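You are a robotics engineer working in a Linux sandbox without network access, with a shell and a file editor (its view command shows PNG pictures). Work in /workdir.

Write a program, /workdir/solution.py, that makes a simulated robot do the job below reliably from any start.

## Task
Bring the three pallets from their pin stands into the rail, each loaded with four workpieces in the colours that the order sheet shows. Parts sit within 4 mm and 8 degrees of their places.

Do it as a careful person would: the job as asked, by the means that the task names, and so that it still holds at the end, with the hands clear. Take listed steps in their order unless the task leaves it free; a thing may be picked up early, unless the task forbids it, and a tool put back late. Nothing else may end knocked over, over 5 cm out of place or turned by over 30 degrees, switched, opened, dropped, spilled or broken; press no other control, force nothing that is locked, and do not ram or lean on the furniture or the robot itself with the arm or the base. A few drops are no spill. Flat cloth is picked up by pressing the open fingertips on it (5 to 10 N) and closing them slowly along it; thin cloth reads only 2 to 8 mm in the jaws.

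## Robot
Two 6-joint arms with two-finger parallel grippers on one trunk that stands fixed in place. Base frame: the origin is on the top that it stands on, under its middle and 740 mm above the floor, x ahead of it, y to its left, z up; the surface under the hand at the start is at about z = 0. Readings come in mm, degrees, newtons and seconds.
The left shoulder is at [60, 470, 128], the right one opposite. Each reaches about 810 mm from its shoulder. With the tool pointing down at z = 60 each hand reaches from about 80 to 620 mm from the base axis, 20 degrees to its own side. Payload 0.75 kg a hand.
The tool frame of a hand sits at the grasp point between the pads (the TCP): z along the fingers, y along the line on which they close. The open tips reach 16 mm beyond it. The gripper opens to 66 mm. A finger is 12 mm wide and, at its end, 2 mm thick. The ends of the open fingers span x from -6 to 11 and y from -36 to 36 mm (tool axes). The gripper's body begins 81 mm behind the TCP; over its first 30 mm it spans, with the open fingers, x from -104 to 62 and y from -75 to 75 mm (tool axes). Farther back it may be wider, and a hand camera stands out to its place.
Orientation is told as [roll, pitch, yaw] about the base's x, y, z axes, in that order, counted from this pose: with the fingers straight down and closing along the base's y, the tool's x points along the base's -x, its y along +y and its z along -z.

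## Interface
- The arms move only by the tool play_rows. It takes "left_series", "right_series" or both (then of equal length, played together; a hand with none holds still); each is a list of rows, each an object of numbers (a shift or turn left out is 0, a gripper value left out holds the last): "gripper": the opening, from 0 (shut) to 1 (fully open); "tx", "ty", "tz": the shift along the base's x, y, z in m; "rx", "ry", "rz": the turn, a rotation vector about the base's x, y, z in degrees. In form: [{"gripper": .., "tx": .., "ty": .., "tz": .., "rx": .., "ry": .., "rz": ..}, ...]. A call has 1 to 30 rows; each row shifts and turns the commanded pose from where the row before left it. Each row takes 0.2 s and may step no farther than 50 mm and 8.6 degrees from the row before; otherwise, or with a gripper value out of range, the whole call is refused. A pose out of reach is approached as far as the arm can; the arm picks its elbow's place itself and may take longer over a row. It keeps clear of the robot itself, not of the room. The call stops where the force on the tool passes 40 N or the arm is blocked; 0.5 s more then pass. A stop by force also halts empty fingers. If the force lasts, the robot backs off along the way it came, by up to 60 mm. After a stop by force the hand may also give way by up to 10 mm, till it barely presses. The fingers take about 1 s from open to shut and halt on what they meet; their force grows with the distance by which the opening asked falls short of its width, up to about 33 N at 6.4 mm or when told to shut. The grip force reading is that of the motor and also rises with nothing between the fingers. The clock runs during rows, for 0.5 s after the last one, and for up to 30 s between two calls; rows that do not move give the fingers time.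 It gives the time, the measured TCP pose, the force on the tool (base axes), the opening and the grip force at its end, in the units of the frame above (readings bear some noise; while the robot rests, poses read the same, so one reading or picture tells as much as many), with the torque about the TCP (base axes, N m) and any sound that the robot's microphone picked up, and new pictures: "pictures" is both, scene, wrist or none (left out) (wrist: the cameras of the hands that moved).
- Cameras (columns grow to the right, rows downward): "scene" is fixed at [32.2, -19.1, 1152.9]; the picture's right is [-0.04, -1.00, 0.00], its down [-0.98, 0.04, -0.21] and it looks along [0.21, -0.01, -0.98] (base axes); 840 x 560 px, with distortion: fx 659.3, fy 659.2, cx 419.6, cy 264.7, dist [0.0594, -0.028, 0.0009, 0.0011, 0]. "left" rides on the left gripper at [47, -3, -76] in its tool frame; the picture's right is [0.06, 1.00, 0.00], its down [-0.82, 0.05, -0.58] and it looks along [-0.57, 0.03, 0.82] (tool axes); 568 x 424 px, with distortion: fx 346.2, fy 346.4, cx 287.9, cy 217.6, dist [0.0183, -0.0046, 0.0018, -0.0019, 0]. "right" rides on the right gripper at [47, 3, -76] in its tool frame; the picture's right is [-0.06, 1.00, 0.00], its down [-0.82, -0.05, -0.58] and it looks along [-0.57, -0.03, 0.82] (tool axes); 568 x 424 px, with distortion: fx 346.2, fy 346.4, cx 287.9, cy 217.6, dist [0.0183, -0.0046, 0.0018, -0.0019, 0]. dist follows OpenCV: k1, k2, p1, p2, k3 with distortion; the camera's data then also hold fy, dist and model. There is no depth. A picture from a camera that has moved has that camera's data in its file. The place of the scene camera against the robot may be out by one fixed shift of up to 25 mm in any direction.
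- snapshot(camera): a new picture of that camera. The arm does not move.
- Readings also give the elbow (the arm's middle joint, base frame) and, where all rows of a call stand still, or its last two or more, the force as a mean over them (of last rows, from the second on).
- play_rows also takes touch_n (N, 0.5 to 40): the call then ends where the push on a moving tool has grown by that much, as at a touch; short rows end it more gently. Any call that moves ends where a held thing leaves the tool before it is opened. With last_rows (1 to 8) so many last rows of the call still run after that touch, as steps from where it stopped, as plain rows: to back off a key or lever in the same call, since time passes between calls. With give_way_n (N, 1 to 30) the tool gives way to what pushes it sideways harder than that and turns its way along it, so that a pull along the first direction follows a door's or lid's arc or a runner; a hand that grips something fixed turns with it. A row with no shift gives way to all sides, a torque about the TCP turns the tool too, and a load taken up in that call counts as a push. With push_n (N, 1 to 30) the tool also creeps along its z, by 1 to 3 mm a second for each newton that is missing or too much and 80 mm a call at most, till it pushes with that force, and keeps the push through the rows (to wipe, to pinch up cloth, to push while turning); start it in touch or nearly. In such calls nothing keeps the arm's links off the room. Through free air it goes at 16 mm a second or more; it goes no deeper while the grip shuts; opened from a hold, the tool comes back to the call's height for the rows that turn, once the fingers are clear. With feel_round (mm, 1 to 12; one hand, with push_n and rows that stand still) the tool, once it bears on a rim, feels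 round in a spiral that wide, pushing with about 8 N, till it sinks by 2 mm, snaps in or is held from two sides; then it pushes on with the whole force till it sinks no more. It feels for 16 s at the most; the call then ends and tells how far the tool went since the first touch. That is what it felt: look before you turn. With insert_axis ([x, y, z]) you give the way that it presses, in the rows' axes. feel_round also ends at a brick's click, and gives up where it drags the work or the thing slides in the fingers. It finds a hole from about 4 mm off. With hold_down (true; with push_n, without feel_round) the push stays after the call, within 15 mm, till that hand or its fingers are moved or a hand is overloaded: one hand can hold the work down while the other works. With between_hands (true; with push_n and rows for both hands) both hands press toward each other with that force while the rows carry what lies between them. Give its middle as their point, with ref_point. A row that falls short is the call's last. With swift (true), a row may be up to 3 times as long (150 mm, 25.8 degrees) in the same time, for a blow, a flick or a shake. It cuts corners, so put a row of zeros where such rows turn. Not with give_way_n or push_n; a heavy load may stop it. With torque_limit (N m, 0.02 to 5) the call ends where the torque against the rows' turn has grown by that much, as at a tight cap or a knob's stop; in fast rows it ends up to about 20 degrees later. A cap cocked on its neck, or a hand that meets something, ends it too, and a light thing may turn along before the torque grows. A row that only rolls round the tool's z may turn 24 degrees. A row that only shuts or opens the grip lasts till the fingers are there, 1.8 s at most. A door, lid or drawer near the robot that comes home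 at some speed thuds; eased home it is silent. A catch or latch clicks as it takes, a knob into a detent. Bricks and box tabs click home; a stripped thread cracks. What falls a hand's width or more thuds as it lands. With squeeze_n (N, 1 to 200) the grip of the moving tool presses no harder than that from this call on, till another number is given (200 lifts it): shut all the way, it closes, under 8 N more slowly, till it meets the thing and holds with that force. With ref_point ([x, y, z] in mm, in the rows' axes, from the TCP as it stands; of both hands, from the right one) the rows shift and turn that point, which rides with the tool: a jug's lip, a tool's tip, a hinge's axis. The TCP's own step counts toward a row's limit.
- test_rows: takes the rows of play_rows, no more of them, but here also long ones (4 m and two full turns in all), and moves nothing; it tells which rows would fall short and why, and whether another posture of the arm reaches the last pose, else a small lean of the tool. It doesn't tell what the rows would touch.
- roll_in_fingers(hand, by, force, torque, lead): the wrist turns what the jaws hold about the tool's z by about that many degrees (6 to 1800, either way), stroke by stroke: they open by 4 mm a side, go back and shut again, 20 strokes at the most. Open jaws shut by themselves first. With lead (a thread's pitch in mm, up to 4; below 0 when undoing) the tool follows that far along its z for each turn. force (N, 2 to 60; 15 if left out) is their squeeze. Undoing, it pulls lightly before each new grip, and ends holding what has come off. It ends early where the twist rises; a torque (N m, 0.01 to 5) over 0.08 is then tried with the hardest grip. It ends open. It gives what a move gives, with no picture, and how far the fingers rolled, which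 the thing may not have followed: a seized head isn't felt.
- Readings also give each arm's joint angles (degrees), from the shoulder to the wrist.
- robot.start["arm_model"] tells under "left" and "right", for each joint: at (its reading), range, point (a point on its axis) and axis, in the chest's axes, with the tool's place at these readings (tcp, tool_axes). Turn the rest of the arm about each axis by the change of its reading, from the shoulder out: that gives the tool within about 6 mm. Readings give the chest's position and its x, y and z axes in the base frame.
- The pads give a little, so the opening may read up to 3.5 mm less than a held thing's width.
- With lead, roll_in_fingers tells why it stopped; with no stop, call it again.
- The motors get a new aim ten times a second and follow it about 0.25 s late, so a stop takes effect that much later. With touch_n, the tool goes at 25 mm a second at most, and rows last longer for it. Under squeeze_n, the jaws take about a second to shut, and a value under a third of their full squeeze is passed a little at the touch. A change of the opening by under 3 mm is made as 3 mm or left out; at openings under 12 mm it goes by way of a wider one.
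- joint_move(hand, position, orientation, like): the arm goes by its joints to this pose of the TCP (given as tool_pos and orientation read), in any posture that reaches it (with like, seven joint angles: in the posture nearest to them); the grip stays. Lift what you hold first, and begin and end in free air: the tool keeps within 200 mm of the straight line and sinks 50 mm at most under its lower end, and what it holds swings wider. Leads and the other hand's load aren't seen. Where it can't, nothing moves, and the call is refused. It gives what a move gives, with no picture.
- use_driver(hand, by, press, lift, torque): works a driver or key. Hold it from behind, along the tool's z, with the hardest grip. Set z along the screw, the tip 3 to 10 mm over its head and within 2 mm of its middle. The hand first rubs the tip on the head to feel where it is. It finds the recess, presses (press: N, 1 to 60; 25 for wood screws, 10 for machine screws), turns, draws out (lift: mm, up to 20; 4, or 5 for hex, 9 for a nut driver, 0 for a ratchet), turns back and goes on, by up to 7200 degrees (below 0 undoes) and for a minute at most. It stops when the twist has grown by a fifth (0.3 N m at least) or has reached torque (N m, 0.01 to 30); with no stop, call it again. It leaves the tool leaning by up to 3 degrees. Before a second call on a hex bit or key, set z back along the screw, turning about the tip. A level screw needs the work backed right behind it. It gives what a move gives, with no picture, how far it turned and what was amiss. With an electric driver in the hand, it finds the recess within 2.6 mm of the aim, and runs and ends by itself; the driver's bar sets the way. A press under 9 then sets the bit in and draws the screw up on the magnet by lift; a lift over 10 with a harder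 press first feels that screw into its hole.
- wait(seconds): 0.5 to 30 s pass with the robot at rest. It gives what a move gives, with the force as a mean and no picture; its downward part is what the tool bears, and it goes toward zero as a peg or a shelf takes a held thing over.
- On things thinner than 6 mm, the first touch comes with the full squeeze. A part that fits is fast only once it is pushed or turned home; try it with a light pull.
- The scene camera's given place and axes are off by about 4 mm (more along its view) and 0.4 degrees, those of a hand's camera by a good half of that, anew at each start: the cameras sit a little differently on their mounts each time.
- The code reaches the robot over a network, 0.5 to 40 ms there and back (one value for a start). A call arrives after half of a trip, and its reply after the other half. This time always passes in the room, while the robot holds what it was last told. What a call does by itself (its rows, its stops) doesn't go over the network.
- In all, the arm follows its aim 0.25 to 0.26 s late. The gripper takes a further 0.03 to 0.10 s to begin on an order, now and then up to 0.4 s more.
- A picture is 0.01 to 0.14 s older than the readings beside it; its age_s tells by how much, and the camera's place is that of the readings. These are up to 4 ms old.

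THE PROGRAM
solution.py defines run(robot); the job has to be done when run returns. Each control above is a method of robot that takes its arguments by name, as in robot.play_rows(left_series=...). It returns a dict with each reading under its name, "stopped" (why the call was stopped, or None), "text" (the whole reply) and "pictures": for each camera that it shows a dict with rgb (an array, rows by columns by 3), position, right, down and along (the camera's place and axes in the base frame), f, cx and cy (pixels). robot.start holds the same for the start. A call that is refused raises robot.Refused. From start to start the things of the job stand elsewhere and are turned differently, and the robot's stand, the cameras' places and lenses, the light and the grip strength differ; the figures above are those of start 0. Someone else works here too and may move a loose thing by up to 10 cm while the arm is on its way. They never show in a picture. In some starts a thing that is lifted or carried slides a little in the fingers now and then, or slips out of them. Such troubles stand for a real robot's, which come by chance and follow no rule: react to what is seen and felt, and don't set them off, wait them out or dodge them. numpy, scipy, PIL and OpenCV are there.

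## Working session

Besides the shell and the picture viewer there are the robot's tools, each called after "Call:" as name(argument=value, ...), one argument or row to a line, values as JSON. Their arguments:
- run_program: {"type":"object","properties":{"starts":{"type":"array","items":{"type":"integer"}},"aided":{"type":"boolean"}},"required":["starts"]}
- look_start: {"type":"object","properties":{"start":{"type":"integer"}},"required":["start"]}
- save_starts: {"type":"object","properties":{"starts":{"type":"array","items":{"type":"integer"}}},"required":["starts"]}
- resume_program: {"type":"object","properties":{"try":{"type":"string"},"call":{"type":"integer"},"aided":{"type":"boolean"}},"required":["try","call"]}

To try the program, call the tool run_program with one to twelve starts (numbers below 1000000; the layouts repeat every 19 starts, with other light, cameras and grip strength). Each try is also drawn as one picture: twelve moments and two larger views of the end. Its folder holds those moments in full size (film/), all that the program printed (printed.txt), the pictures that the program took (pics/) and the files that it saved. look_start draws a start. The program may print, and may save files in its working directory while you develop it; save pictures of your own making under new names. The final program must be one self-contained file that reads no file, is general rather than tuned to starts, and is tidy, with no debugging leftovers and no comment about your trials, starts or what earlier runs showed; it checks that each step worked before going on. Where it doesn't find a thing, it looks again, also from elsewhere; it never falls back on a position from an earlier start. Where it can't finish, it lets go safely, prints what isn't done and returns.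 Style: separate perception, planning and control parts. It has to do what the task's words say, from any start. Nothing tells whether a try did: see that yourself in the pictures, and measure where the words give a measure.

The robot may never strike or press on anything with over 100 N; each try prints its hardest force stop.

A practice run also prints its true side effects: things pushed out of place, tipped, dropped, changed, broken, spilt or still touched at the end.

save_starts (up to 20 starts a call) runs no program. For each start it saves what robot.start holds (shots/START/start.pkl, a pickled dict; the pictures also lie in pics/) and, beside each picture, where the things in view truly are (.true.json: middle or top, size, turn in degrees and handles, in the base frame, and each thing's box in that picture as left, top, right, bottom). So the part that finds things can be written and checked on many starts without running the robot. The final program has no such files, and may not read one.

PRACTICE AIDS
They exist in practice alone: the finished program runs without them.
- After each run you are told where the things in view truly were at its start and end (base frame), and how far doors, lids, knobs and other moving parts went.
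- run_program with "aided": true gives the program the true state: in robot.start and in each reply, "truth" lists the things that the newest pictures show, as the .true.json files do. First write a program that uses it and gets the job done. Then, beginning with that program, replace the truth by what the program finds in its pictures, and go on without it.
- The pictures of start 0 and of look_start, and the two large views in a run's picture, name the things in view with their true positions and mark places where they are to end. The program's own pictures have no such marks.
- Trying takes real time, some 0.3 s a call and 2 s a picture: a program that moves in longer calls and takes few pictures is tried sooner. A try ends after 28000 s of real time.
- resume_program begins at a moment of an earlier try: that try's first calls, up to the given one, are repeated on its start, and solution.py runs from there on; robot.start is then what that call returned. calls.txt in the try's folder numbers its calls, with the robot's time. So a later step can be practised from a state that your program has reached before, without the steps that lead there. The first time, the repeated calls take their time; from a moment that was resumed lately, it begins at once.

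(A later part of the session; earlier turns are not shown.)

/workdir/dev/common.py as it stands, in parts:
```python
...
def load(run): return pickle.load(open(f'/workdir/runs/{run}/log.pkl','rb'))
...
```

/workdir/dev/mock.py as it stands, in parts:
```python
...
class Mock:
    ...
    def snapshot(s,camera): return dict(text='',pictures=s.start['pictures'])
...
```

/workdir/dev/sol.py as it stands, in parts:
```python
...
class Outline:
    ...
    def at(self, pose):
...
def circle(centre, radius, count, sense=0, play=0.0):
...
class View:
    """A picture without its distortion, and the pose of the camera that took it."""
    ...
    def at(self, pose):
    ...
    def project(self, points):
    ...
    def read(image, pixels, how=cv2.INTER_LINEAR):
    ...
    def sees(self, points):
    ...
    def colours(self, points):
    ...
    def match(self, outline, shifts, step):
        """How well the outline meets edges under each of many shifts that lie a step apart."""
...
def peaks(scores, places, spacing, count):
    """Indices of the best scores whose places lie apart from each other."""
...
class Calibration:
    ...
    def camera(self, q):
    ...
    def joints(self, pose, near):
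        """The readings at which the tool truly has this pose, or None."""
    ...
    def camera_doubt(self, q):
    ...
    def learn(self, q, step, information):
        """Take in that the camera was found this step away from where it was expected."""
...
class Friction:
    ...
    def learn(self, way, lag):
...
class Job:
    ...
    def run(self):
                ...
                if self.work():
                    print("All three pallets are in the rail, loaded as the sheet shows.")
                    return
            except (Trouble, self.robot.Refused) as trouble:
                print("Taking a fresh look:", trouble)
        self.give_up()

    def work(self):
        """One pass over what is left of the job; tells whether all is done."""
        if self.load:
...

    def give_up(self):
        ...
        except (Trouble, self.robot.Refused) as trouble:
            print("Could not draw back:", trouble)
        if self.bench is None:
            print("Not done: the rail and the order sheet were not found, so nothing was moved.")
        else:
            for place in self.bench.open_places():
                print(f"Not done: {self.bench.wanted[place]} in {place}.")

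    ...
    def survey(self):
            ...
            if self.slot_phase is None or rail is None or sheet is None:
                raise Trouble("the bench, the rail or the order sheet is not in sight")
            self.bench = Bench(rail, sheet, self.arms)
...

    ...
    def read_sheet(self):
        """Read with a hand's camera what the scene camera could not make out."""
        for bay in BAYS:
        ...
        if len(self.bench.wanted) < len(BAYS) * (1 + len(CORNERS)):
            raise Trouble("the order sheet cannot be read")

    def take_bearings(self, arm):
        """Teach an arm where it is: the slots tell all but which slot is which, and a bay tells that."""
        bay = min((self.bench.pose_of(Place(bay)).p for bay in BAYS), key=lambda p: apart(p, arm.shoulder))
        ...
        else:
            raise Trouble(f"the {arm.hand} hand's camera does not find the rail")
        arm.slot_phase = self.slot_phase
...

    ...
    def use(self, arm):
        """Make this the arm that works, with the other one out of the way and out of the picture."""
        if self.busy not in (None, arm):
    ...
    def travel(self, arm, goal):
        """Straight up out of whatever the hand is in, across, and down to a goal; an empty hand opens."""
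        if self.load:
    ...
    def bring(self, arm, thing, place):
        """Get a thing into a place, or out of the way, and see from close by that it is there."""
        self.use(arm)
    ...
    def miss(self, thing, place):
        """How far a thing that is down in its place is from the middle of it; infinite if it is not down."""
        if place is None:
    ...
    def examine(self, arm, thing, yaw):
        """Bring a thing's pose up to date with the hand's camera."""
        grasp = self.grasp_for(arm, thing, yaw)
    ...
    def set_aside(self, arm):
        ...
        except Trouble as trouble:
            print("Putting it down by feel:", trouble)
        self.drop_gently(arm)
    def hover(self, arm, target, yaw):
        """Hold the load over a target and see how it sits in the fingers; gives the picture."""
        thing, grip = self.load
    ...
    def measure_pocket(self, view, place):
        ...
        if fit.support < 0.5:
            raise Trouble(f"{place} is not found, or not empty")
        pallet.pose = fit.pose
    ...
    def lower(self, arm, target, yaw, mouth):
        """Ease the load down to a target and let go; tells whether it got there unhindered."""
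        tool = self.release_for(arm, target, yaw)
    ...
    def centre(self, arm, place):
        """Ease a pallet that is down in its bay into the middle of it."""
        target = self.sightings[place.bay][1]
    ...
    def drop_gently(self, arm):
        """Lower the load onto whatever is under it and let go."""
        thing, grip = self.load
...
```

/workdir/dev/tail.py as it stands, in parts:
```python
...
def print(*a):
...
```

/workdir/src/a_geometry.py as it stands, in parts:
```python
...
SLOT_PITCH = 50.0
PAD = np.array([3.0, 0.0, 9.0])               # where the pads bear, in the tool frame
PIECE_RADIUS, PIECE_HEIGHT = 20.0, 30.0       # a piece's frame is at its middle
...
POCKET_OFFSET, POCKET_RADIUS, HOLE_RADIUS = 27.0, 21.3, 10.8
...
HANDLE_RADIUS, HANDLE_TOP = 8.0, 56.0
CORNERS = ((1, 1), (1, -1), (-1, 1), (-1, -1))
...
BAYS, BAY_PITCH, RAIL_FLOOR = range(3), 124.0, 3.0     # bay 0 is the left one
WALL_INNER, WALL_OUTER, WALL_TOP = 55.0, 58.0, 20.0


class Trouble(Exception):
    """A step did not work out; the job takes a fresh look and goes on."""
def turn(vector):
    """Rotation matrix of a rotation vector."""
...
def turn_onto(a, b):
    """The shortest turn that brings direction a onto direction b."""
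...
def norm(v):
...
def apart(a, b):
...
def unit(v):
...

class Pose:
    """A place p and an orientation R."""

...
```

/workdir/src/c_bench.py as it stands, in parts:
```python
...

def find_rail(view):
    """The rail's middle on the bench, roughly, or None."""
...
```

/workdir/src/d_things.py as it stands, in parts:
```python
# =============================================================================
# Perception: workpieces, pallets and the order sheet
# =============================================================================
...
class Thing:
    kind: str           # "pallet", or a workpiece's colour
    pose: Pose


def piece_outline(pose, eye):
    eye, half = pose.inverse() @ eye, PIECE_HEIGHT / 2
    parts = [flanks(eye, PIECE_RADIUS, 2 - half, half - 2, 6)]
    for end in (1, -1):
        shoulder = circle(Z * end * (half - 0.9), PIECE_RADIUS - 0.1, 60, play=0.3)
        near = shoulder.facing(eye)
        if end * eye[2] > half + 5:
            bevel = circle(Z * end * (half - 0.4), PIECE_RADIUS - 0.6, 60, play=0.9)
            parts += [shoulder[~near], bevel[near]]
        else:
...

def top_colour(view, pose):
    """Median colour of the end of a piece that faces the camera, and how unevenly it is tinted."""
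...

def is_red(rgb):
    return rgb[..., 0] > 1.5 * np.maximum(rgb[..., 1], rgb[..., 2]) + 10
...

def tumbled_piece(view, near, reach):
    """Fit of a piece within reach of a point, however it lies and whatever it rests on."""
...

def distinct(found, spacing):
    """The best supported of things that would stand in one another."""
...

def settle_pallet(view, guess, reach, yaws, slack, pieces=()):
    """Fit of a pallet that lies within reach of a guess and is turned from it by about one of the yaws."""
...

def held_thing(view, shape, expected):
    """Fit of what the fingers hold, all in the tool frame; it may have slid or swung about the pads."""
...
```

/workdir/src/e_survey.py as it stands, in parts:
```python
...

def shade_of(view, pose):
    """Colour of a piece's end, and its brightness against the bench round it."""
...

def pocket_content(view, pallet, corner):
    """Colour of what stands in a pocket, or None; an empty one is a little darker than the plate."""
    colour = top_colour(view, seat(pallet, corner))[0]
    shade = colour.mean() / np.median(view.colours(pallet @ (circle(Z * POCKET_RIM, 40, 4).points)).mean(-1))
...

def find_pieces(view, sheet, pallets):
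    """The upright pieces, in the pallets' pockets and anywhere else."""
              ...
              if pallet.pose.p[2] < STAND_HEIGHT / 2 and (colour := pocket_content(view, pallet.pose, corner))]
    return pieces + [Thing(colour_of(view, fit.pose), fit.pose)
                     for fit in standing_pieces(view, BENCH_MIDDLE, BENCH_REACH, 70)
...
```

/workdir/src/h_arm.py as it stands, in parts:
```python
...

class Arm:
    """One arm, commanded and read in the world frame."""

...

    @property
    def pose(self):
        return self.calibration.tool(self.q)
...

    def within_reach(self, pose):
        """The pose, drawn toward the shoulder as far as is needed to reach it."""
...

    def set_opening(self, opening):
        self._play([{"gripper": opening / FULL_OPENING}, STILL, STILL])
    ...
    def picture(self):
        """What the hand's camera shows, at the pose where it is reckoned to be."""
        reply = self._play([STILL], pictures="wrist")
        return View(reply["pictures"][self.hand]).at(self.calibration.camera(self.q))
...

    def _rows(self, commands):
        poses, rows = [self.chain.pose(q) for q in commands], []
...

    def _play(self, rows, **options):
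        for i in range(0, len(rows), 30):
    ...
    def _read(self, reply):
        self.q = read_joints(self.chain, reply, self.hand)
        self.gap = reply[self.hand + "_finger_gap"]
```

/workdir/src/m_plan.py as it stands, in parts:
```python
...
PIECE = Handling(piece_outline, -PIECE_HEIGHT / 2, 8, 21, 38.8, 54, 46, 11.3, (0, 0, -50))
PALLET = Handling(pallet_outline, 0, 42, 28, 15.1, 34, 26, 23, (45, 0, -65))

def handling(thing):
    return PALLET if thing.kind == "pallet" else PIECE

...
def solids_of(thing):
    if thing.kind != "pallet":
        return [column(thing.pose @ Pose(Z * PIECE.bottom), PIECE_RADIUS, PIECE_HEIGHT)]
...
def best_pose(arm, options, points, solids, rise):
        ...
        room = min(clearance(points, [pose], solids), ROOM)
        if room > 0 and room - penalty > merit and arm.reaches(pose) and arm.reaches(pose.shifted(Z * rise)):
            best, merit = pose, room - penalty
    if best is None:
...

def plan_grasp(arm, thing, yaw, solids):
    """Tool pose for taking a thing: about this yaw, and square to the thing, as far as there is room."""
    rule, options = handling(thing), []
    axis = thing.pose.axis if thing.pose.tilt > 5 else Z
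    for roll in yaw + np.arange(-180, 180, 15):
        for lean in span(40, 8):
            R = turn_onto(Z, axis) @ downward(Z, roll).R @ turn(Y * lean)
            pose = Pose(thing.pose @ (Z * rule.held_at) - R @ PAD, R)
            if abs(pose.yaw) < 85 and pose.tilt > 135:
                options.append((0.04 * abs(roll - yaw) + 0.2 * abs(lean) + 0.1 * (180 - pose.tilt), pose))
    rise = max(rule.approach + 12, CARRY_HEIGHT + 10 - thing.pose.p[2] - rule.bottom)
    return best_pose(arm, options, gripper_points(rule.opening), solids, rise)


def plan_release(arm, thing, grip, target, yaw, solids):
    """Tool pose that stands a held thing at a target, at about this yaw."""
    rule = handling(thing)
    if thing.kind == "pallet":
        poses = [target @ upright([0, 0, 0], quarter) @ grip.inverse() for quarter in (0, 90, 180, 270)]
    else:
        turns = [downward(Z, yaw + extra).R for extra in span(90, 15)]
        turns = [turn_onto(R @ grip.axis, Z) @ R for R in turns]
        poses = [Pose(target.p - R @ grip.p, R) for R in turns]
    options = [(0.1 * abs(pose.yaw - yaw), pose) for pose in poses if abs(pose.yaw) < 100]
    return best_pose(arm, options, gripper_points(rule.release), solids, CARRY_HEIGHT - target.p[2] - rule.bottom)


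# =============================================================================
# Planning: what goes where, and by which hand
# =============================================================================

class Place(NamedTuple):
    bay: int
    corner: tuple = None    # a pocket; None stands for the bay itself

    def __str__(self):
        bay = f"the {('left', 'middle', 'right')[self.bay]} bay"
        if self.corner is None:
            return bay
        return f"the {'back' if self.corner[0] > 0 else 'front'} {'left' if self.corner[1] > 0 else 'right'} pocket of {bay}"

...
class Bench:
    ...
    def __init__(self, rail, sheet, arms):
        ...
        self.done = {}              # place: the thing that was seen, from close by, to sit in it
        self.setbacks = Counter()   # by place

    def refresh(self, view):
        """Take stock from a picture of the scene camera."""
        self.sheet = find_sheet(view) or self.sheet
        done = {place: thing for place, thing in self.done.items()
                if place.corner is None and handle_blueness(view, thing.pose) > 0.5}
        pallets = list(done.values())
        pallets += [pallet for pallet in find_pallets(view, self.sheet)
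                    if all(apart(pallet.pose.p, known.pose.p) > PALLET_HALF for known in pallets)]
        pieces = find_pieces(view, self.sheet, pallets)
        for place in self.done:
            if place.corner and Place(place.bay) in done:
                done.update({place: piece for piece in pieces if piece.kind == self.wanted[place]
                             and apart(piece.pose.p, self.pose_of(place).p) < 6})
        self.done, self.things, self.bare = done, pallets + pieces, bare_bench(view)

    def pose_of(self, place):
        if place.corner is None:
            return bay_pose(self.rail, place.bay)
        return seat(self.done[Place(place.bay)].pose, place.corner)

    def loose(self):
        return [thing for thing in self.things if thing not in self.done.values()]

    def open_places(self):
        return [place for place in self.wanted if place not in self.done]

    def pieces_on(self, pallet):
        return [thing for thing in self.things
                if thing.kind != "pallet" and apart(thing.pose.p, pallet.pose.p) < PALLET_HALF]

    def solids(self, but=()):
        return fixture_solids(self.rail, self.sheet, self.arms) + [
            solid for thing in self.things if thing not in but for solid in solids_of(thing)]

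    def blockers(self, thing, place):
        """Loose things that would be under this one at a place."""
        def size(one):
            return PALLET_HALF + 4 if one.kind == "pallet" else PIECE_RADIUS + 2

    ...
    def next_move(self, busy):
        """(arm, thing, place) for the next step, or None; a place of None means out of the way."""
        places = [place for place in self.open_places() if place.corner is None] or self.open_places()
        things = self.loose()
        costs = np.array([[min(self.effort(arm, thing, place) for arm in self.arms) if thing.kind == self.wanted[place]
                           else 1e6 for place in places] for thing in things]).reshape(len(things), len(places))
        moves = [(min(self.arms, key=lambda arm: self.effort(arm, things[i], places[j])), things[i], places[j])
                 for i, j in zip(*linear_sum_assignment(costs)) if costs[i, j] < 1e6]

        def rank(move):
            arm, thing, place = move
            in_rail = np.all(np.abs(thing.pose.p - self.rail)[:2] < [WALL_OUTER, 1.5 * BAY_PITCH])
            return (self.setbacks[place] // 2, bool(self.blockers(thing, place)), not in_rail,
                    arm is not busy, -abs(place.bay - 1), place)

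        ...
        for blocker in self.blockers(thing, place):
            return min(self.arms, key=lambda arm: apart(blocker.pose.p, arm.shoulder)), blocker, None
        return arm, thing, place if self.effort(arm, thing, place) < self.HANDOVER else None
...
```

View /workdir/tmp/a.png

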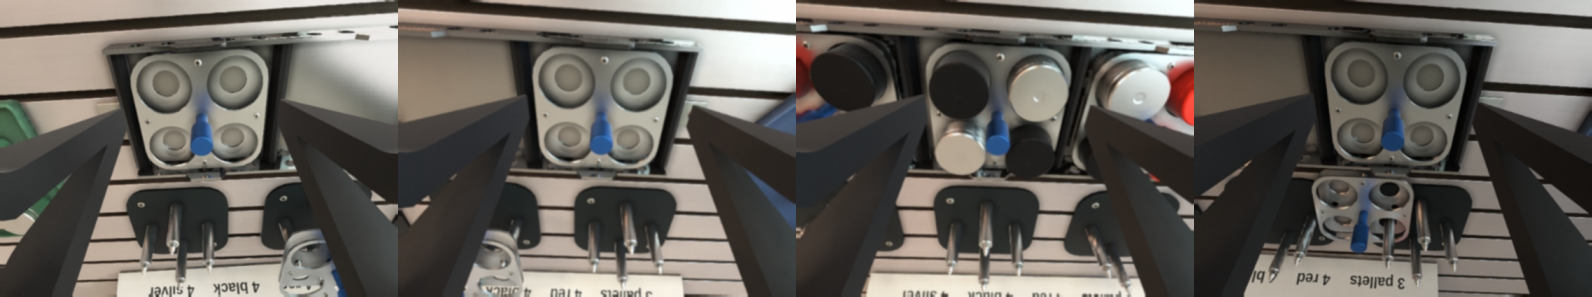

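```bash
cd /workdir; cp -r src tmp/src_009; python - <<'E'
import re
def sub(path, old, new, count=1):
    s=open(path).read(); assert s.count(old)>=1,(path,old[:60]); open(path,'w').write(s.replace(old,new,count))
def between(path, start, end, new):
    s=open(path).read(); i=s.index(start); j=s.index(end,i) if end else len(s); open(path,'w').write(s[:i]+new+s[j:])

a='src/a_geometry.py'
sub(a,"WALL_INNER, WALL_OUTER, WALL_TOP = 55.0, 58.0, 20.0\n","RAIL_FROM_SLOT = 20.0                         # its middle, from the slot that it is bolted in\nWALL_INNER, WALL_OUTER, WALL_TOP = 55.0, 58.0, 20.0\n")
sub(a,"class Pose:\n",'''def leanings(most, step):
    """Turns that tip the z axis every way, about a step apart."""
    for tilt in np.arange(0, most + 1, step):
        count = max(1, round(360 * np.sin(np.radians(tilt)) / step))
        for heading in np.arange(count) * 360 / count:
            yield turn(turn(Z * heading) @ Y * tilt)


class Pose:
''')

c='src/c_bench.py'
between(c,"def find_rail(view):",None,'''def find_rail(view, phase):
    """The rail's middle on a bench whose slots have this phase, or None."""
    xs, ys = 300 + span(250, 2), span(300, 1)
    scores = divider_scores(view, xs, ys, BAY_PITCH * np.array([-1.5, -0.5, 0.5, 1.5]))
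    i, j = np.unravel_index(scores.argmax(), scores.shape)
    x = xs[i] - wrap(xs[i] - phase - RAIL_FROM_SLOT, SLOT_PITCH)
    return np.array([x, ys[j], RAIL_FLOOR]) if scores[i, j] > 0.2 else None


def find_bay(view, near, reach):
    """The middle of a bay within reach of where it is expected, or None; exact in y and rough in x."""
    xs, ys = near[0] + span(reach, 1), near[1] + span(reach, 1)
    scores = divider_scores(view, xs, ys, (-BAY_PITCH / 2, BAY_PITCH / 2))
    i, j = np.unravel_index(scores.argmax(), scores.shape)
    if scores[i, j] < 0.33:
        return None
    crest = np.maximum(scores[i] - 0.6 * scores[i, j], 0) * (np.abs(ys - ys[j]) < 10)
    return np.array([xs[i], crest @ ys / crest.sum(), RAIL_FLOOR])


''')

d='src/d_things.py'
sub(d,'''    pose: Pose


def piece_outline''','''    pose: Pose

    @property
    def is_pallet(self):
        return self.kind == "pallet"

    def among(self, things):
        """Whether one of these is of the same sort and in much the same place."""
        return any(thing.is_pallet == self.is_pallet and apart(thing.pose.p, self.pose.p) < 28 for thing in things)


def piece_outline''')
between(d,"def top_colour(view, pose):","def is_red",'''def end_colour(view, pose):
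    """Median colour of the end of a piece that faces the camera."""
    end = np.sign((view.pose.p - pose.p) @ pose.axis) * PIECE_HEIGHT / 2
    return np.median(view.colours(pose @ np.concatenate([circle(Z * end, r, 16).points for r in (5, 10, 14)])), 0)


def shade_of(view, pose):
    """Brightness of a piece's end against the bare bench round it."""
    plan, seen = view.plan(pose.p[0] + span(180, 6), pose.p[1] + span(180, 6), 0)
    return end_colour(view, pose).mean() / np.percentile(plan[seen], 85)


def colour_of(view, pose):
    return "red" if is_red(end_colour(view, pose)) else "black" if shade_of(view, pose) < 0.38 else "silver"


''')
between(d,"def tumbled_piece(view, near, reach):","def distinct(",'''def tumbled_pieces(view, near, reach, red):
    """Fits of red or of other pieces within reach of a point, however they lie and whatever they rest on."""
    step = 3.0
    middles = np.r_[near[:2], PIECE_RADIUS] + grid(span(reach, step), span(reach, step), [-3, 8, 20, 32])
    middles = middles[view.sees(middles) & (is_red(view.colours(middles)) == red)]
    if not len(middles):
        return []
    tries = []
    for R in leanings(90, 18):
        pose = Pose(middles.mean(0), R)
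        scores = view.match(piece_outline(pose, view.pose.p)[::3], middles - pose.p, step)
        tries += [(scores[i], Pose(middles[i], R)) for i in peaks(scores, view.project(middles), 25, 8)]
    scores, starts = np.array([score for score, _ in tries]), [pose for _, pose in tries]
    looks = np.array([[*view.project(pose.p), *40 * pose.axis] for pose in starts])
    fits = [view.fit(piece_outline, starts[i], [8, 8, 8, 12, 12, 12], (7, 5, 3, 2, 2))
            for i in peaks(scores, looks, 18, 120)]
    return [fit for fit in fits if fit.seen > 0.6 and fit.pose.p[2] - resting_height(fit.pose.axis) > -8]


def resting_height(axis):
    """How far a piece's middle is above its lowest point."""
    return PIECE_HEIGHT / 2 * abs(axis[2]) + PIECE_RADIUS * norm(axis[:2])


def locate_piece(view, expected, sunk):
    """Pose of the piece that is about where it is expected, or None."""
    shape = sunk_piece_outline if sunk else piece_outline
    shifts = grid(span(14, 1), span(14, 1), [0])
    start = expected.shifted(shifts[view.match(shape(expected, view.pose.p)[::2], shifts, 1).argmax()])
    fit = view.fit(shape, start, [4, 4, 2] + [3 if expected.tilt > 5 else 0.3] * 3)
    return fit.pose if fit.support > 0.58 and fit.seen > 0.6 else None


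''')
sub(d,"def settle_pallet(view, guess",'''def tumbled_pallets(view, near, reach):
    """Fits of pallets within reach of a point, however they lean; the handle's top leads to them."""
    tops = np.r_[near[:2], 85] + grid(span(reach + 20, 1.5), span(reach + 20, 1.5), span(36, 9))
    tops = tops[view.sees(tops) & is_blue(view.colours(tops))]
    if not len(tops):
        return []
    scores = view.match(circle(tops.mean(0), HANDLE_RADIUS, 16), tops - tops.mean(0), 1.5)
    fits = []
    for top in tops[peaks(scores, view.project(tops), 30, 4)]:
        shifts = grid(span(3, 3), span(3, 3), span(48, 8)) @ turn_onto(Z, unit(view.pose.p - top)).T
        tries = []
        for R in (lean @ turn(Z * yaw) for lean in leanings(40, 10) for yaw in range(0, 90, 10)):
            pose = Pose(top - R[:, 2] * HANDLE_TOP, R)
            outline = pallet_outline(pose, view.pose.p)
            matches = view.match(outline[outline.sense == 0][::4], shifts, 3)
            tries.append((matches.max(), pose.shifted(shifts[matches.argmax()])))
        fits += [view.fit(pallet_outline, pose, [8, 8, 10, 8, 8, 8], (9, 7, 5, 3, 2, 1.5))
                 for _, pose in sorted(tries, key=lambda one: -one[0])[:10]]
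    return [fit for fit in fits if fit.seen > 0.4 and handle_blueness(view, fit.pose) > 0.7]


def settle_pallet(view, guess''')
sub(d,"def held_thing(view",'''def stray_things(view, kind, near, known):
    """What may be things of a kind round a point, besides the known ones; the likeliest first."""
    fits = tumbled_pallets(view, near, 95) if kind == "pallet" else tumbled_pieces(view, near, 95, kind == "red")
    things = [Thing(kind, fit.pose) for fit in distinct(fits, 15) if fit.support > 0.45]
    return [thing for thing in things if not thing.among(known)]


def confirm(view, thing):
    """The pose of a thing that was made out from elsewhere, if this view bears it out; else None."""
    shape = pallet_outline if thing.is_pallet else piece_outline
    shifts = grid(span(8, 1), span(8, 1), span(8, 4))
    outline = shape(thing.pose, view.pose.p)
    start = thing.pose.shifted(shifts[view.match(outline[outline.sense == 0][::2], shifts, 1).argmax()])
    fit = view.fit(shape, start, [3, 3, 3, 4, 4, 4])
    if fit.support < 0.55 or fit.seen < 0.5 or angle(fit.pose.axis, thing.pose.axis) > 12:
        return None
    if thing.is_pallet:
        return squared(fit.pose)
    axis = fit.pose.axis * np.sign(fit.pose.axis[2])
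    return Pose(fit.pose.p, turn_onto(Z, axis if angle(axis, Z) > 8 else Z))


def held_thing(view''')

e='src/e_survey.py'
between(e,"def shade_of(view, pose):","def pocket_content","")
sub(e,"top_colour(view, seat(pallet, corner))[0]","end_colour(view, seat(pallet, corner))")
between(e,"def find_pieces(view, sheet, pallets):","    return pieces + [",'''def find_pieces(view, sheet, rail, pallets):
    """The upright pieces: in the pockets of pallets that are in the rail, and clear of any pallet."""
    in_rail = [pallet for pallet in pallets if any(norm(pallet.pose.p - bay_pose(rail, bay).p) < 12 for bay in BAYS)]
    pieces = [Thing(colour, seat(pallet.pose, corner)) for pallet in in_rail for corner in CORNERS
              if (colour := pocket_content(view, pallet.pose, corner))]
''')

h='src/h_arm.py'
sub(h,"    def within_reach(self, pose):",'''    def keeps_off_itself(self, pose):
        """Whether the robot lets the tool come down to a pose near the arm's own base, with some way to spare."""
        if apart(pose.p, self.shoulder) > 240:
            return True
        outward = unit((pose.p - self.shoulder) * [1, 1, 0])
        way = [downward(self.shoulder + [330, 0, 80]), pose.shifted(140 * outward + 90 * Z),
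               pose.shifted(60 * Z - 8 * outward), pose.shifted(-8 * outward)]
        commands = [self.calibration.joints(pose, self.chain.home) for pose in way]
        if any(q is None for q in commands):
            return False
        rows = [as_row(step) for step in self._steps([self.command, *commands])]
        return "fall short" not in self.robot.test_rows(**{self.hand + "_series": rows})["text"]

    def within_reach(self, pose):''')
sub(h,"    def set_opening(self, opening):",'''    def creep(self, goal, way):
        """Go on along a way where something may be met; gives how far short of the goal the tool stays.

        A tool that lags only a little is pressed on, which tells friction from an obstacle.
        """
        short = self.move(goal, stride=GENTLE * 1.5, free=False) @ way
        if 2 < short < 6:
            self.move(goal.shifted(way * min(short, 4)), stride=GENTLE, free=False)
        return (goal.p - self.pose.p) @ way

    def set_opening(self, opening):''')
between(h,"    def _rows(self, commands):","    def _play(",'''    def _steps(self, commands):
        poses = [self.chain.pose(q) for q in commands]
        return [start.step_to(end) for start, end in zip(poses, poses[1:])]

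    def _rows(self, commands):
        rows = []
        for step in self._steps(commands):
            count = int(max(norm(step[:3]) / 49, norm(step[3:]) / 8.4)) + 1
            rows += [as_row(step / count) for _ in range(count)]
        return rows

''')
sub(h,"class Arm:\n",'''def as_row(step):
    return dict(zip(("tx", "ty", "tz", "rx", "ry", "rz"), np.r_[step[:3] / 1000, step[3:]].tolist()))


class Arm:
''')

m='src/m_plan.py'
sub(m,"PALLET = Handling(pallet_outline, 0, 42, 28, 15.1, 34, 26, 23, (45, 0, -65))","PALLET = Handling(pallet_outline, 0, 35, 35, 15.1, 34, 26, 23, (45, 0, -72))")
s=open(m).read().replace('thing.kind == "pallet"','thing.is_pallet').replace('thing.kind != "pallet"','not thing.is_pallet').replace('one.kind == "pallet"','one.is_pallet'); open(m,'w').write(s)
sub(m,'''        if room > 0 and room - penalty > merit and arm.reaches(pose) and arm.reaches(pose.shifted(Z * rise)):
''','''        if (room > 0 and room - penalty > merit and arm.reaches(pose)
                and arm.reaches(pose.shifted(Z * rise), 22) and arm.keeps_off_itself(pose)):
''')
between(m,"def plan_grasp(arm",'''# =============================================================================
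# Planning: what goes''','''def plan_grasp(arm, thing, yaw, solids):
    """Tool pose for taking a thing: at about this yaw, square to it and deep, as far as there is room."""
    rule, options = handling(thing), []
    axis = thing.pose.axis if thing.pose.tilt > 5 else Z
    for up in (axis, -axis):
        for roll, lean, higher in grid(yaw + np.arange(-180, 180, 15), span(56, 8), [0, 7 if thing.is_pallet else 3]):
            R = turn_onto(Z, up) @ downward(Z, roll).R @ turn(Y * lean)
            pose = Pose(thing.pose.p + up * (rule.held_at + higher) - R @ PAD, R)
            if abs(pose.yaw) < 85 and pose.tilt > 132 and up[2] > -0.3:
                options.append((0.04 * abs(roll - yaw) + 0.2 * abs(lean) + 0.1 * (180 - pose.tilt) + higher, pose))
    rise = max(rule.approach + 12, CARRY_HEIGHT + 10 - thing.pose.p[2] - rule.bottom)
    return best_pose(arm, options, gripper_points(rule.opening), solids, rise)


def plan_release(arm, thing, grip, target, yaw, solids):
    """Tool pose that stands a held thing at a target, at about this yaw; a little above it if the fingers need that."""
    rule = handling(thing)
    if thing.is_pallet:
        poses = [target @ upright([0, 0, 0], quarter) @ grip.inverse() for quarter in (0, 90, 180, 270)]
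    else:
        turns = [downward(Z, yaw + extra).R for extra in span(90, 15)]
        turns = [turn_onto(R @ grip.axis, Z) @ R for R in turns]
        poses = [Pose(target.p - R @ grip.p, R) for R in turns]
    options = [(0.1 * abs(pose.yaw - yaw) + 1.2 * higher, pose.shifted(Z * higher))
               for pose in poses if abs(pose.yaw) < 100 for higher in (0, 2, 4, 6)]
    return best_pose(arm, options, gripper_points(rule.release), solids, CARRY_HEIGHT - target.p[2] - rule.bottom)


def plan_look(arm, spot, yaw, height, solids):
    """Tool pose, at about this yaw, from which the camera sees a spot on the bench past the fingertips."""
    options = [(0.05 * (abs(side - yaw) + abs(back - 85)), upright(spot * [1, 1, 0], side) @ downward([-back, 0, height]))
               for side, back in grid(span(75, 25), [-5, 25, 55, 85, 115])]
    return best_pose(arm, options, gripper_points(FULL_OPENING), solids, 0)


''')
between(m,"        self.setbacks = Counter()","    def loose(self):",'''        self.setbacks = Counter()   # by place
        self.vanished = []          # things that dropped out of the scene camera's sight, the latest first
        self.phantoms = []          # things that a close look did not bear out

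    def refresh(self, view):
        """Take stock from a picture of the scene camera."""
        self.sheet = find_sheet(view) or self.sheet
        done = {place: thing for place, thing in self.done.items()
                if place.corner is None and handle_blueness(view, thing.pose) > 0.5}
        pallets = list(done.values())
        pallets += [pallet for pallet in find_pallets(view, self.sheet) if not pallet.among(pallets + self.phantoms)]
        pieces = [piece for piece in find_pieces(view, self.sheet, self.rail, pallets) if not piece.among(self.phantoms)]
        for place in self.done:
            if place.corner and Place(place.bay) in done:
                done.update({place: piece for piece in pieces if piece.kind == self.wanted[place]
                             and apart(piece.pose.p, self.pose_of(place).p) < 6})
        vanished = [thing for thing in self.things if not thing.among(pallets + pieces)]
        self.vanished = vanished + [thing for thing in self.vanished if not thing.among(vanished + pallets + pieces)]
        self.done, self.things, self.bare = done, pallets + pieces, bare_bench(view)

    def note_found(self, thing):
        """Add a thing that was found from close by; what seemed to be under a pallet cannot be relied on."""
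        if thing.is_pallet:
            self.things = [other for other in self.things if other not in self.pieces_on(thing)]
        self.things.append(thing)

    def lacking(self):
        """The kinds of which fewer things are known than are wanted."""
        return list((Counter(self.wanted.values()) - Counter(thing.kind for thing in self.things)).elements())

    def search_spots(self, kind, widely):
        """Where to look for a thing: where one was last, and then all over the bench from there outward."""
        spots = [thing.pose.p for thing in self.vanished if thing.kind == kind][:3]
        start = spots[0] if spots else self.rail
        everywhere = sorted(grid([130, 300, 470], span(510, 170), [0]), key=lambda spot: apart(spot, start))
        return spots + (everywhere if widely else [])

    def nearest_arm(self, point):
        return min(self.arms, key=lambda arm: apart(point, arm.shoulder))

    def pose_of(self, place):
        middle = bay_pose(self.rail, place.bay)
        if place.corner is None:
            return middle
        pallet = self.done.get(Place(place.bay))
        return seat(pallet.pose if pallet else middle, place.corner)

''')
sub(m,"        places = [place for place in self.open_places() if place.corner is None] or self.open_places()\n        things = self.loose()\n","        places, things = self.open_places(), self.loose()\n")
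sub(m,'''                 for i, j in zip(*linear_sum_assignment(costs)) if costs[i, j] < 1e6]
''','''                 for i, j in zip(*linear_sum_assignment(costs))
                 if costs[i, j] < 1e6 and (things[i].is_pallet or Place(places[j].bay) in self.done)]
''')
sub(m,'''            return (self.setbacks[place] // 2, bool(self.blockers(thing, place)), not in_rail,
''','''            return (self.setbacks[place] // 3, not thing.is_pallet, bool(self.blockers(thing, place)), not in_rail,
''')
sub(m,"            return min(self.arms, key=lambda arm: apart(blocker.pose.p, arm.shoulder)), blocker, None","            return self.nearest_arm(blocker.pose.p), blocker, None")
E
cat > src/p_job.py <<'E'
# =============================================================================
# The job
# =============================================================================

class Job:
    MOST_PASSES = 30

    def __init__(self, robot):
        self.robot = robot
        self.arms = [Arm(robot, hand) for hand in ("left", "right")]
        self.busy = None            # the arm that is out over the bench
        self.load = None            # what it holds, and that thing's pose in the tool frame
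        self.bench = self.scene = self.slot_phase = None
        self.sightings = {}         # bay: the arm that measured it, and the pose that it found
        self.sweeps_left = 2        # searches of the whole bench that may still come to nothing

    def run(self):
        for _ in range(self.MOST_PASSES):
            try:
                if self.work() or not self.sweeps_left:
                    break
            except (Trouble, self.robot.Refused) as trouble:
                print("Taking a fresh look:", trouble)
        self.finish()

    def work(self):
        """One pass over what is left of the job; tells whether all is done."""
        if self.load:
            self.set_aside(self.busy)
        self.survey()
        self.read_sheet()
        self.find_what_lacks()
        while move := self.bench.next_move(self.busy):
            self.bring(*move)
        if self.bench.open_places():
            return False
        for bay, (arm, _) in self.sightings.items():
            self.bring(arm, self.bench.done[Place(bay)], Place(bay))
        self.survey()
        return not self.bench.open_places()

    def finish(self):
        try:
            if self.load:
                self.drop_gently(self.busy)
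            self.use(None)
        except (Trouble, self.robot.Refused) as trouble:
            print("Could not draw back:", trouble)
        if self.bench is None:
            print("Not done: the rail and the order sheet were not found, so nothing was moved.")
        elif self.bench.open_places():
            for place in self.bench.open_places():
                print(f"Not done: {self.bench.wanted[place]} in {place}.")
        else:
            print("All three pallets are in the rail, loaded as the sheet shows.")

    # --- Taking stock

    def survey(self):
        self.use(None)
        if self.bench is None:
            for arm in self.arms:
                arm.move(arm.pose.raised(max(arm.pose.p[2], 200)), self.rest_pose(arm), opening=FULL_OPENING)
        view = View(self.robot.snapshot(camera="scene")["pictures"]["scene"])
        if self.bench is None:
            self.lay_out(view)
        self.bench.refresh(view.at(self.scene))

    def lay_out(self, view):
        """Find what stays put: the bench's slots, the rail and the order sheet."""
        aligned = align_scene(view)
        if aligned is None:
            raise Trouble("the bench is not in sight")
        self.scene, self.slot_phase = aligned
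        view = view.at(self.scene)
        rail, sheet = find_rail(view, self.slot_phase), find_sheet(view)
        if rail is None or sheet is None:
            raise Trouble("the rail or the order sheet is not in sight")
        self.bench = Bench(rail, sheet, self.arms)
        self.note_order(view, sheet)

    def note_order(self, view, sheet):
        self.bench.wanted.update({Place(*pocket): colour for pocket, colour in read_order(view, sheet).items()})

    def read_sheet(self):
        """Read with a hand's camera what the scene camera could not make out."""
        for bay in BAYS:
            for aside in (0, 40, -40):
                if any(Place(bay, corner) not in self.bench.wanted for corner in CORNERS):
                    diagram = self.bench.sheet @ disc_middle(bay, (0, 0))
                    arm = self.use(self.bench.nearest_arm(diagram))
                    self.travel(arm, arm.within_reach(
                        downward(diagram + [-150, aside, 130]) @ Pose([0, 0, 0], turn(-Y * 35))))
                    view = arm.look()
                    fit = view.fit(sheet_outline, self.bench.sheet, [8, 8, 4, 1, 3, 3], (16, 8, 4, 2))
                    if fit.support > 0.5:
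                        self.note_order(view, fit.pose)
        if len(self.bench.wanted) < len(BAYS) * (1 + len(CORNERS)):
            raise Trouble("the order sheet cannot be read")

    def find_what_lacks(self):
        """Look from close by for what the scene camera does not show; all over, once nothing else is left to do."""
        widely = self.bench.next_move(self.busy) is None and bool(self.bench.open_places())
        for kind in self.bench.lacking():
            if thing := self.search(kind, self.bench.search_spots(kind, widely)):
                self.bench.note_found(thing)
        if widely and self.bench.next_move(self.busy) is None:
            self.bench.phantoms.clear()
            self.sweeps_left -= 1

    def search(self, kind, spots):
        """A thing of this kind that is not known yet and shows the same from two sides, or None."""
        for spot in spots:
            view = self.look_at(spot, -25, 175)
            for thing in stray_things(view, kind, spot, self.bench.things)[:3] if view else ():
                other = self.look_at(thing.pose.p, 25, 145)
                if other and (pose := confirm(other, thing)):
                    return Thing(kind, pose)
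        return None

    def look_at(self, spot, yaw, height):
        """The nearer hand's picture of a spot, or None if it cannot get there."""
        arm = self.bench.nearest_arm(spot)
        try:
            pose = plan_look(arm, spot, yaw, height, self.bench.solids())
        except Trouble:
            return None
        self.travel(self.use(arm), pose)
        return arm.look()

    def take_bearings(self, arm):
        """Teach an arm where it is: the slots tell all but which slot is which, and a bay tells that."""
        bays = sorted((bay_pose(self.bench.rail, bay).p for bay in BAYS), key=lambda p: apart(p, arm.shoulder))
        outward = Y * np.sign(arm.shoulder[1])
        arm.calibration.mount = measure_mount(View(self.robot.start["pictures"][arm.hand]), arm.hand,
                                              self.robot.start[arm.hand + "_finger_gap"]) or arm.calibration.mount
        for bay, back, aside in ((bays[0], 55, 0), (bays[0], 80, 20), (bays[1], 45, 20), (bays[0], 30, -30)):
            self.travel(arm, arm.within_reach(downward(bay + [-back, 0, 185] + outward * aside)))
            view = arm.look()
            slots = fit_slots(view, self.slot_phase, arm.calibration.camera_doubt(arm.q))
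            seen = find_bay(view.at(view.pose.moved(slots[0])), bay, 58) if slots else None
            if seen is not None:
                step = slots[0] + np.r_[round((bay - seen)[0] / SLOT_PITCH) * SLOT_PITCH, (bay - seen)[1], np.zeros(4)]
                if arm.calibration.learn(arm.q, step, slots[1] + np.diag([0, 1 / 3 ** 2, 0, 0, 0, 0])):
                    break
        else:
            raise Trouble(f"the {arm.hand} hand's camera does not find the rail")
        arm.slot_phase = self.slot_phase
        for aside, yaw in ((60, 45), (140, -45)):
            self.travel(arm, downward(bays[0] + [-30, 0, 160] + outward * aside, yaw))
            arm.look()

    def sight_bay(self, arm, bay):
        """Measure a bay along the rail with the arm that is to put a pallet into it."""
        middle = bay_pose(self.bench.rail, bay)
        for back, height in ((45, 150), (60, 175), (35, 165)):
            self.travel(arm, arm.within_reach(downward(middle.p + [-back, 0, height])))
            view = arm.look()
            seen = find_bay(view, middle.p, 12)
            if seen is not None:
                arm.calibration.learn(arm.q, np.r_[0, (middle.p - seen)[1], np.zeros(4)], np.diag([0, 4, 0, 0, 0, 0]))
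                middle.p[1] = (arm.calibration.camera(arm.q) @ (view.pose.inverse() @ seen))[1]
                break
        self.sightings[bay] = arm, middle

    # --- Getting about

    @staticmethod
    def rest_pose(arm):
        return downward([300, 560 * np.sign(arm.shoulder[1]), 230])

    def use(self, arm):
        """Make this the arm that works, with the other one out of the way and out of the picture."""
        if self.busy not in (None, arm):
            self.travel(self.busy, self.rest_pose(self.busy))
        self.busy = arm
        if arm and arm.slot_phase is None:
            self.take_bearings(arm)
        return arm

    def travel(self, arm, goal):
        """Straight up out of whatever the hand is in, across, and down to a goal; an empty hand opens."""
        if self.load:
            points = np.concatenate([gripper_points(arm.gap), load_points(*self.load)])
            solids = self.bench.solids([self.load[0], *self.bench.pieces_on(self.load[0])])
        else:
            points, solids = gripper_points(FULL_OPENING), self.bench.solids()
        up, *onward = route(arm, goal, points, solids)
        if up.p[2] > arm.pose.p[2] + 1:
            arm.move(up, stride=STEADY)
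            if arm.pose.p[2] < up.p[2] - 4:
                arm.move(up, stride=STEADY)
        arm.move(*onward, opening=None if self.load else FULL_OPENING)

    # --- Moving one thing

    def bring(self, arm, thing, place):
        """Get a thing into a place, or out of the way, and see from close by that it is there."""
        self.use(arm)
        self.bench.setbacks[place] += 1
        if place and thing.is_pallet and self.sightings.get(place.bay, [None])[0] is not arm:
            self.sight_bay(arm, place.bay)
        yaw = place.yaw if place else 0.0
        for attempt in range(4):
            self.examine(arm, thing, yaw)
            miss = self.miss(thing, place)
            if miss < (1.8 if attempt < 2 and place not in self.bench.done else 2.6):
                self.bench.done[place] = thing
                del self.bench.setbacks[place]
                return
            self.bench.done.pop(place, None)
            self.pick(arm, thing, yaw)
            if place is None or angle(self.load[1].axis, -Z) > 30:
                self.set_aside(arm)
                return
            if np.isfinite(miss):
                self.centre(arm, place)
            else:
                self.put(arm, place)
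        if thing.is_pallet:
            del self.sightings[place.bay]
        raise Trouble(f"the {thing} does not go into {place}")

    def target_of(self, place):
        return self.bench.pose_of(place) if place.corner else self.sightings[place.bay][1]

    def miss(self, thing, place):
        """How far a thing that is down in its place is from the middle of it; infinite if it is not down."""
        if place is None:
            return np.inf
        offset = self.target_of(place).step_to(thing.pose)
        if norm(offset[:2]) > (7 if thing.is_pallet else 4) or abs(offset[2]) > 4.5 or thing.pose.tilt > 3:
            return np.inf
        if thing.is_pallet:
            return norm(offset[:2]) + abs(np.radians(offset[5])) * POCKET_OFFSET * 2 ** 0.5
        return 0.0

    def examine(self, arm, thing, yaw):
        """Bring a thing's pose up to date with the hand's camera."""
        grasp = self.grasp_for(arm, thing, yaw)
        for shift in ([0, 0, 0], [15, 8, -25]):
            self.travel(arm, arm.within_reach(grasp @ Pose(np.add(handling(thing).viewpoint, shift))))
            view = arm.look()
            if thing.is_pallet:
                pose = locate_pallet(view, thing.pose, [piece.pose for piece in self.bench.pieces_on(thing)])
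            else:
                pose = locate_piece(view, thing.pose, self.bench.is_sunk(thing))
                if pose and pose.tilt < 5 and colour_of(view, pose) != thing.kind:
                    pose = None
            if pose:
                thing.pose = pose
                self.bench.phantoms = [phantom for phantom in self.bench.phantoms if not phantom.among([thing])]
                return
        self.bench.doubt(thing)
        raise Trouble(f"the {thing} is not where it was")

    def grasp_for(self, arm, thing, yaw):
        return plan_grasp(arm, thing, thing.pose.yaw if thing.is_pallet else yaw, self.bench.solids([thing]))

    def pick(self, arm, thing, yaw):
        rule, grasp = handling(thing), self.grasp_for(arm, thing, yaw)
        above = grasp.shifted(-grasp.axis * rule.approach)
        arm.move(above.shifted(-grasp.axis * 12), stride=STEADY, opening=rule.opening)
        arm.move(above, stride=GENTLE)
        arm.settle(above, 1.2)
        if arm.creep(grasp, grasp.axis) > 4:
            arm.move(above, stride=STEADY, free=False)
            raise Trouble(f"the fingers do not get down round the {thing}")
        arm.set_opening(0)
        if abs(arm.gap - rule.width) > 2.5:
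            arm.set_opening(rule.opening)
            raise Trouble(f"the fingers missed the {thing}")
        grip = arm.pose.inverse() @ thing.pose
        if grip.axis[2] > 0:
            grip = grip @ Pose([0, 0, 0], turn(X * 180))
        self.load = thing, grip.shifted(-Y * (grip @ (Z * rule.held_at))[1])

    def put(self, arm, place):
        """Carry the load to a place, measure both from above, and lower it in; if it sticks, try just beside."""
        thing, target = self.load[0], self.target_of(place)
        for aside in (0 * X, 0 * X, 2 * X, -2 * X, 2 * Y, -2 * Y):
            view = self.hover(arm, target, place.yaw)
            if place.corner:
                target = self.measure_pocket(view, place)
            if self.lower(arm, target.shifted(aside), place.yaw, handling(thing).mouth):
                return
        raise Trouble(f"the {thing} sticks on the way into {place}")

    def set_aside(self, arm):
        """Stand the load on the bare bench, unless it has left the fingers already."""
        if not self.still_held(arm):
            return
        target = self.bench.free_spot(self.load[0])
        try:
            self.hover(arm, target, 0.0)
            if self.lower(arm, target, 0.0, 6):
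                return
        except Trouble as trouble:
            print("Putting it down by feel:", trouble)
        self.drop_gently(arm)

    def still_held(self, arm):
        """Whether the load is in the fingers; a lost one is noted as last seen under the hand."""
        thing, grip = self.load
        if arm.gap < handling(thing).width / 2:
            thing.pose, self.load = Pose(arm.pose @ grip.p).raised(-handling(thing).bottom), None
        return self.load is not None

    def hover(self, arm, target, yaw):
        """Hold the load over a target and see how it sits in the fingers; gives the picture."""
        thing, grip = self.load
        tool = lifted(self.release_for(arm, target, yaw), load_points(thing, grip))
        self.travel(arm, arm.within_reach(tool @ Pose(-X * (0 if thing.is_pallet else 15))))
        return self.measure_load(arm)

    def measure_load(self, arm):
        thing, grip = self.load
        view = arm.look()
        fit = held_thing(view.at(arm.pose.inverse() @ view.pose), handling(thing).shape, grip)
        if arm.gap < handling(thing).width / 2 or fit.support < 0.45:
            raise Trouble(f"the {thing} is not seen in the fingers")
        self.load = thing, fit.pose
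        return view

    def measure_pocket(self, view, place):
        pallet = self.bench.done[Place(place.bay)]
        thing, grip = self.load
        pieces = [piece.pose for piece in self.bench.pieces_on(pallet) if piece is not thing] + [self.busy.pose @ grip]
        fit = settle_pallet(view, upright(pallet.pose.raised(RAIL_FLOOR).p, pallet.pose.yaw), 6, span(3, 3),
                            [3, 3, 1, 0.3, 0.3, 2], pieces)
        if fit.support < 0.5:
            raise Trouble(f"{place} is not found, or not empty")
        pallet.pose = fit.pose
        return Pose(seat(fit.pose, place.corner).p)

    def release_for(self, arm, target, yaw):
        thing, grip = self.load
        riders = self.bench.pieces_on(thing) if thing.is_pallet else []
        return plan_release(arm, thing, grip, target, yaw, self.bench.solids([thing, *riders]))

    def lower(self, arm, target, yaw, mouth):
        """Ease the load down to a target and let go; tells whether it got there unhindered."""
        tool = self.release_for(arm, target, yaw)
        arm.move(tool.raised(arm.pose.p[2]), tool.shifted(Z * (mouth + 16)), stride=STEADY)
        for height in (9, 3):
            arm.move(tool.shifted(Z * (mouth + height)), stride=GENTLE)
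        arm.settle(tool.shifted(Z * (mouth + 2.5)), 0.7)
        for height in np.linspace(mouth, 0.5, round(mouth / 5.5) + 1)[1:]:
            if arm.creep(tool.shifted(Z * height), -Z) > 3.2:
                return False
        if self.load[0].is_pallet:
            self.measure_load(arm)
            if (arm.pose @ self.load[1]).tilt > 4:
                return False
        self.release(arm, target)
        return True

    def centre(self, arm, place):
        """Ease a pallet that is down in its bay into the middle of it."""
        target = self.target_of(place)
        tool = self.release_for(arm, target, 0.0).raised(arm.pose.p[2])
        arm.move(tool.shifted(Z * 3), stride=GENTLE)
        arm.settle(tool.shifted(Z * 2.5), 0.7)
        arm.move(tool, stride=GENTLE, free=False)
        self.release(arm, target)

    def release(self, arm, target):
        thing = self.load[0]
        arm.set_opening(handling(thing).release)
        thing.pose, self.load = target, None

    def drop_gently(self, arm):
        """Lower the load onto whatever is under it and let go."""
        if not self.still_held(arm):
            return
        thing, grip = self.load
        while (arm.pose @ load_points(thing, grip))[:, 2].min() > 0:
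            if arm.creep(arm.pose.shifted(-Z * 5), -Z) > 3:
                break
        self.release(arm, Pose(arm.pose @ grip.p))


def run(robot):
    Job(robot).run()
E
python - <<'E'
def sub(path, old, new, count=1):
    s=open(path).read(); assert s.count(old)>=1,(path,old[:60]); open(path,'w').write(s.replace(old,new,count))
m='/workdir/src/m_plan.py'
sub(m,"    def note_found(self, thing):",'''    def doubt(self, thing):
        """Note that a close look did not find a thing, so that the scene camera is not trusted there."""
        self.phantoms.append(Thing(thing.kind, thing.pose))
        self.done = {place: other for place, other in self.done.items() if other is not thing}

    def note_found(self, thing):''')
sub(m,"    def solids(self, but=()):",'''    def is_sunk(self, piece):
        return any(norm(piece.pose.p - self.pose_of(place).p) < 8 for place in self.wanted
                   if place.corner and Place(place.bay) in self.done)

    def solids(self, but=()):''')
sub('/workdir/src/d_things.py','''    @property
    def is_pallet(self):''','''    def __str__(self):
        return self.kind if self.is_pallet else self.kind + " piece"

    @property
    def is_pallet(self):''')
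E
grep -n "pieces_on" src/*.py | cut -c1-150
```

```text
src/m_plan.py:229:            self.things = [other for other in self.things if other not in self.pieces_on(thing)]
src/m_plan.py:259:    def pieces_on(self, pallet):
src/p_job.py:185:            solids = self.bench.solids([self.load[0], *self.bench.pieces_on(self.load[0])])
src/p_job.py:245:                pose = locate_pallet(view, thing.pose, [piece.pose for piece in self.bench.pieces_on(thing)])
src/p_job.py:328:        pieces = [piece.pose for piece in self.bench.pieces_on(pallet) if piece is not thing] + [self.busy.pose @ grip]
src/p_job.py:338:        riders = self.bench.pieces_on(thing) if thing.is_pallet else []
```

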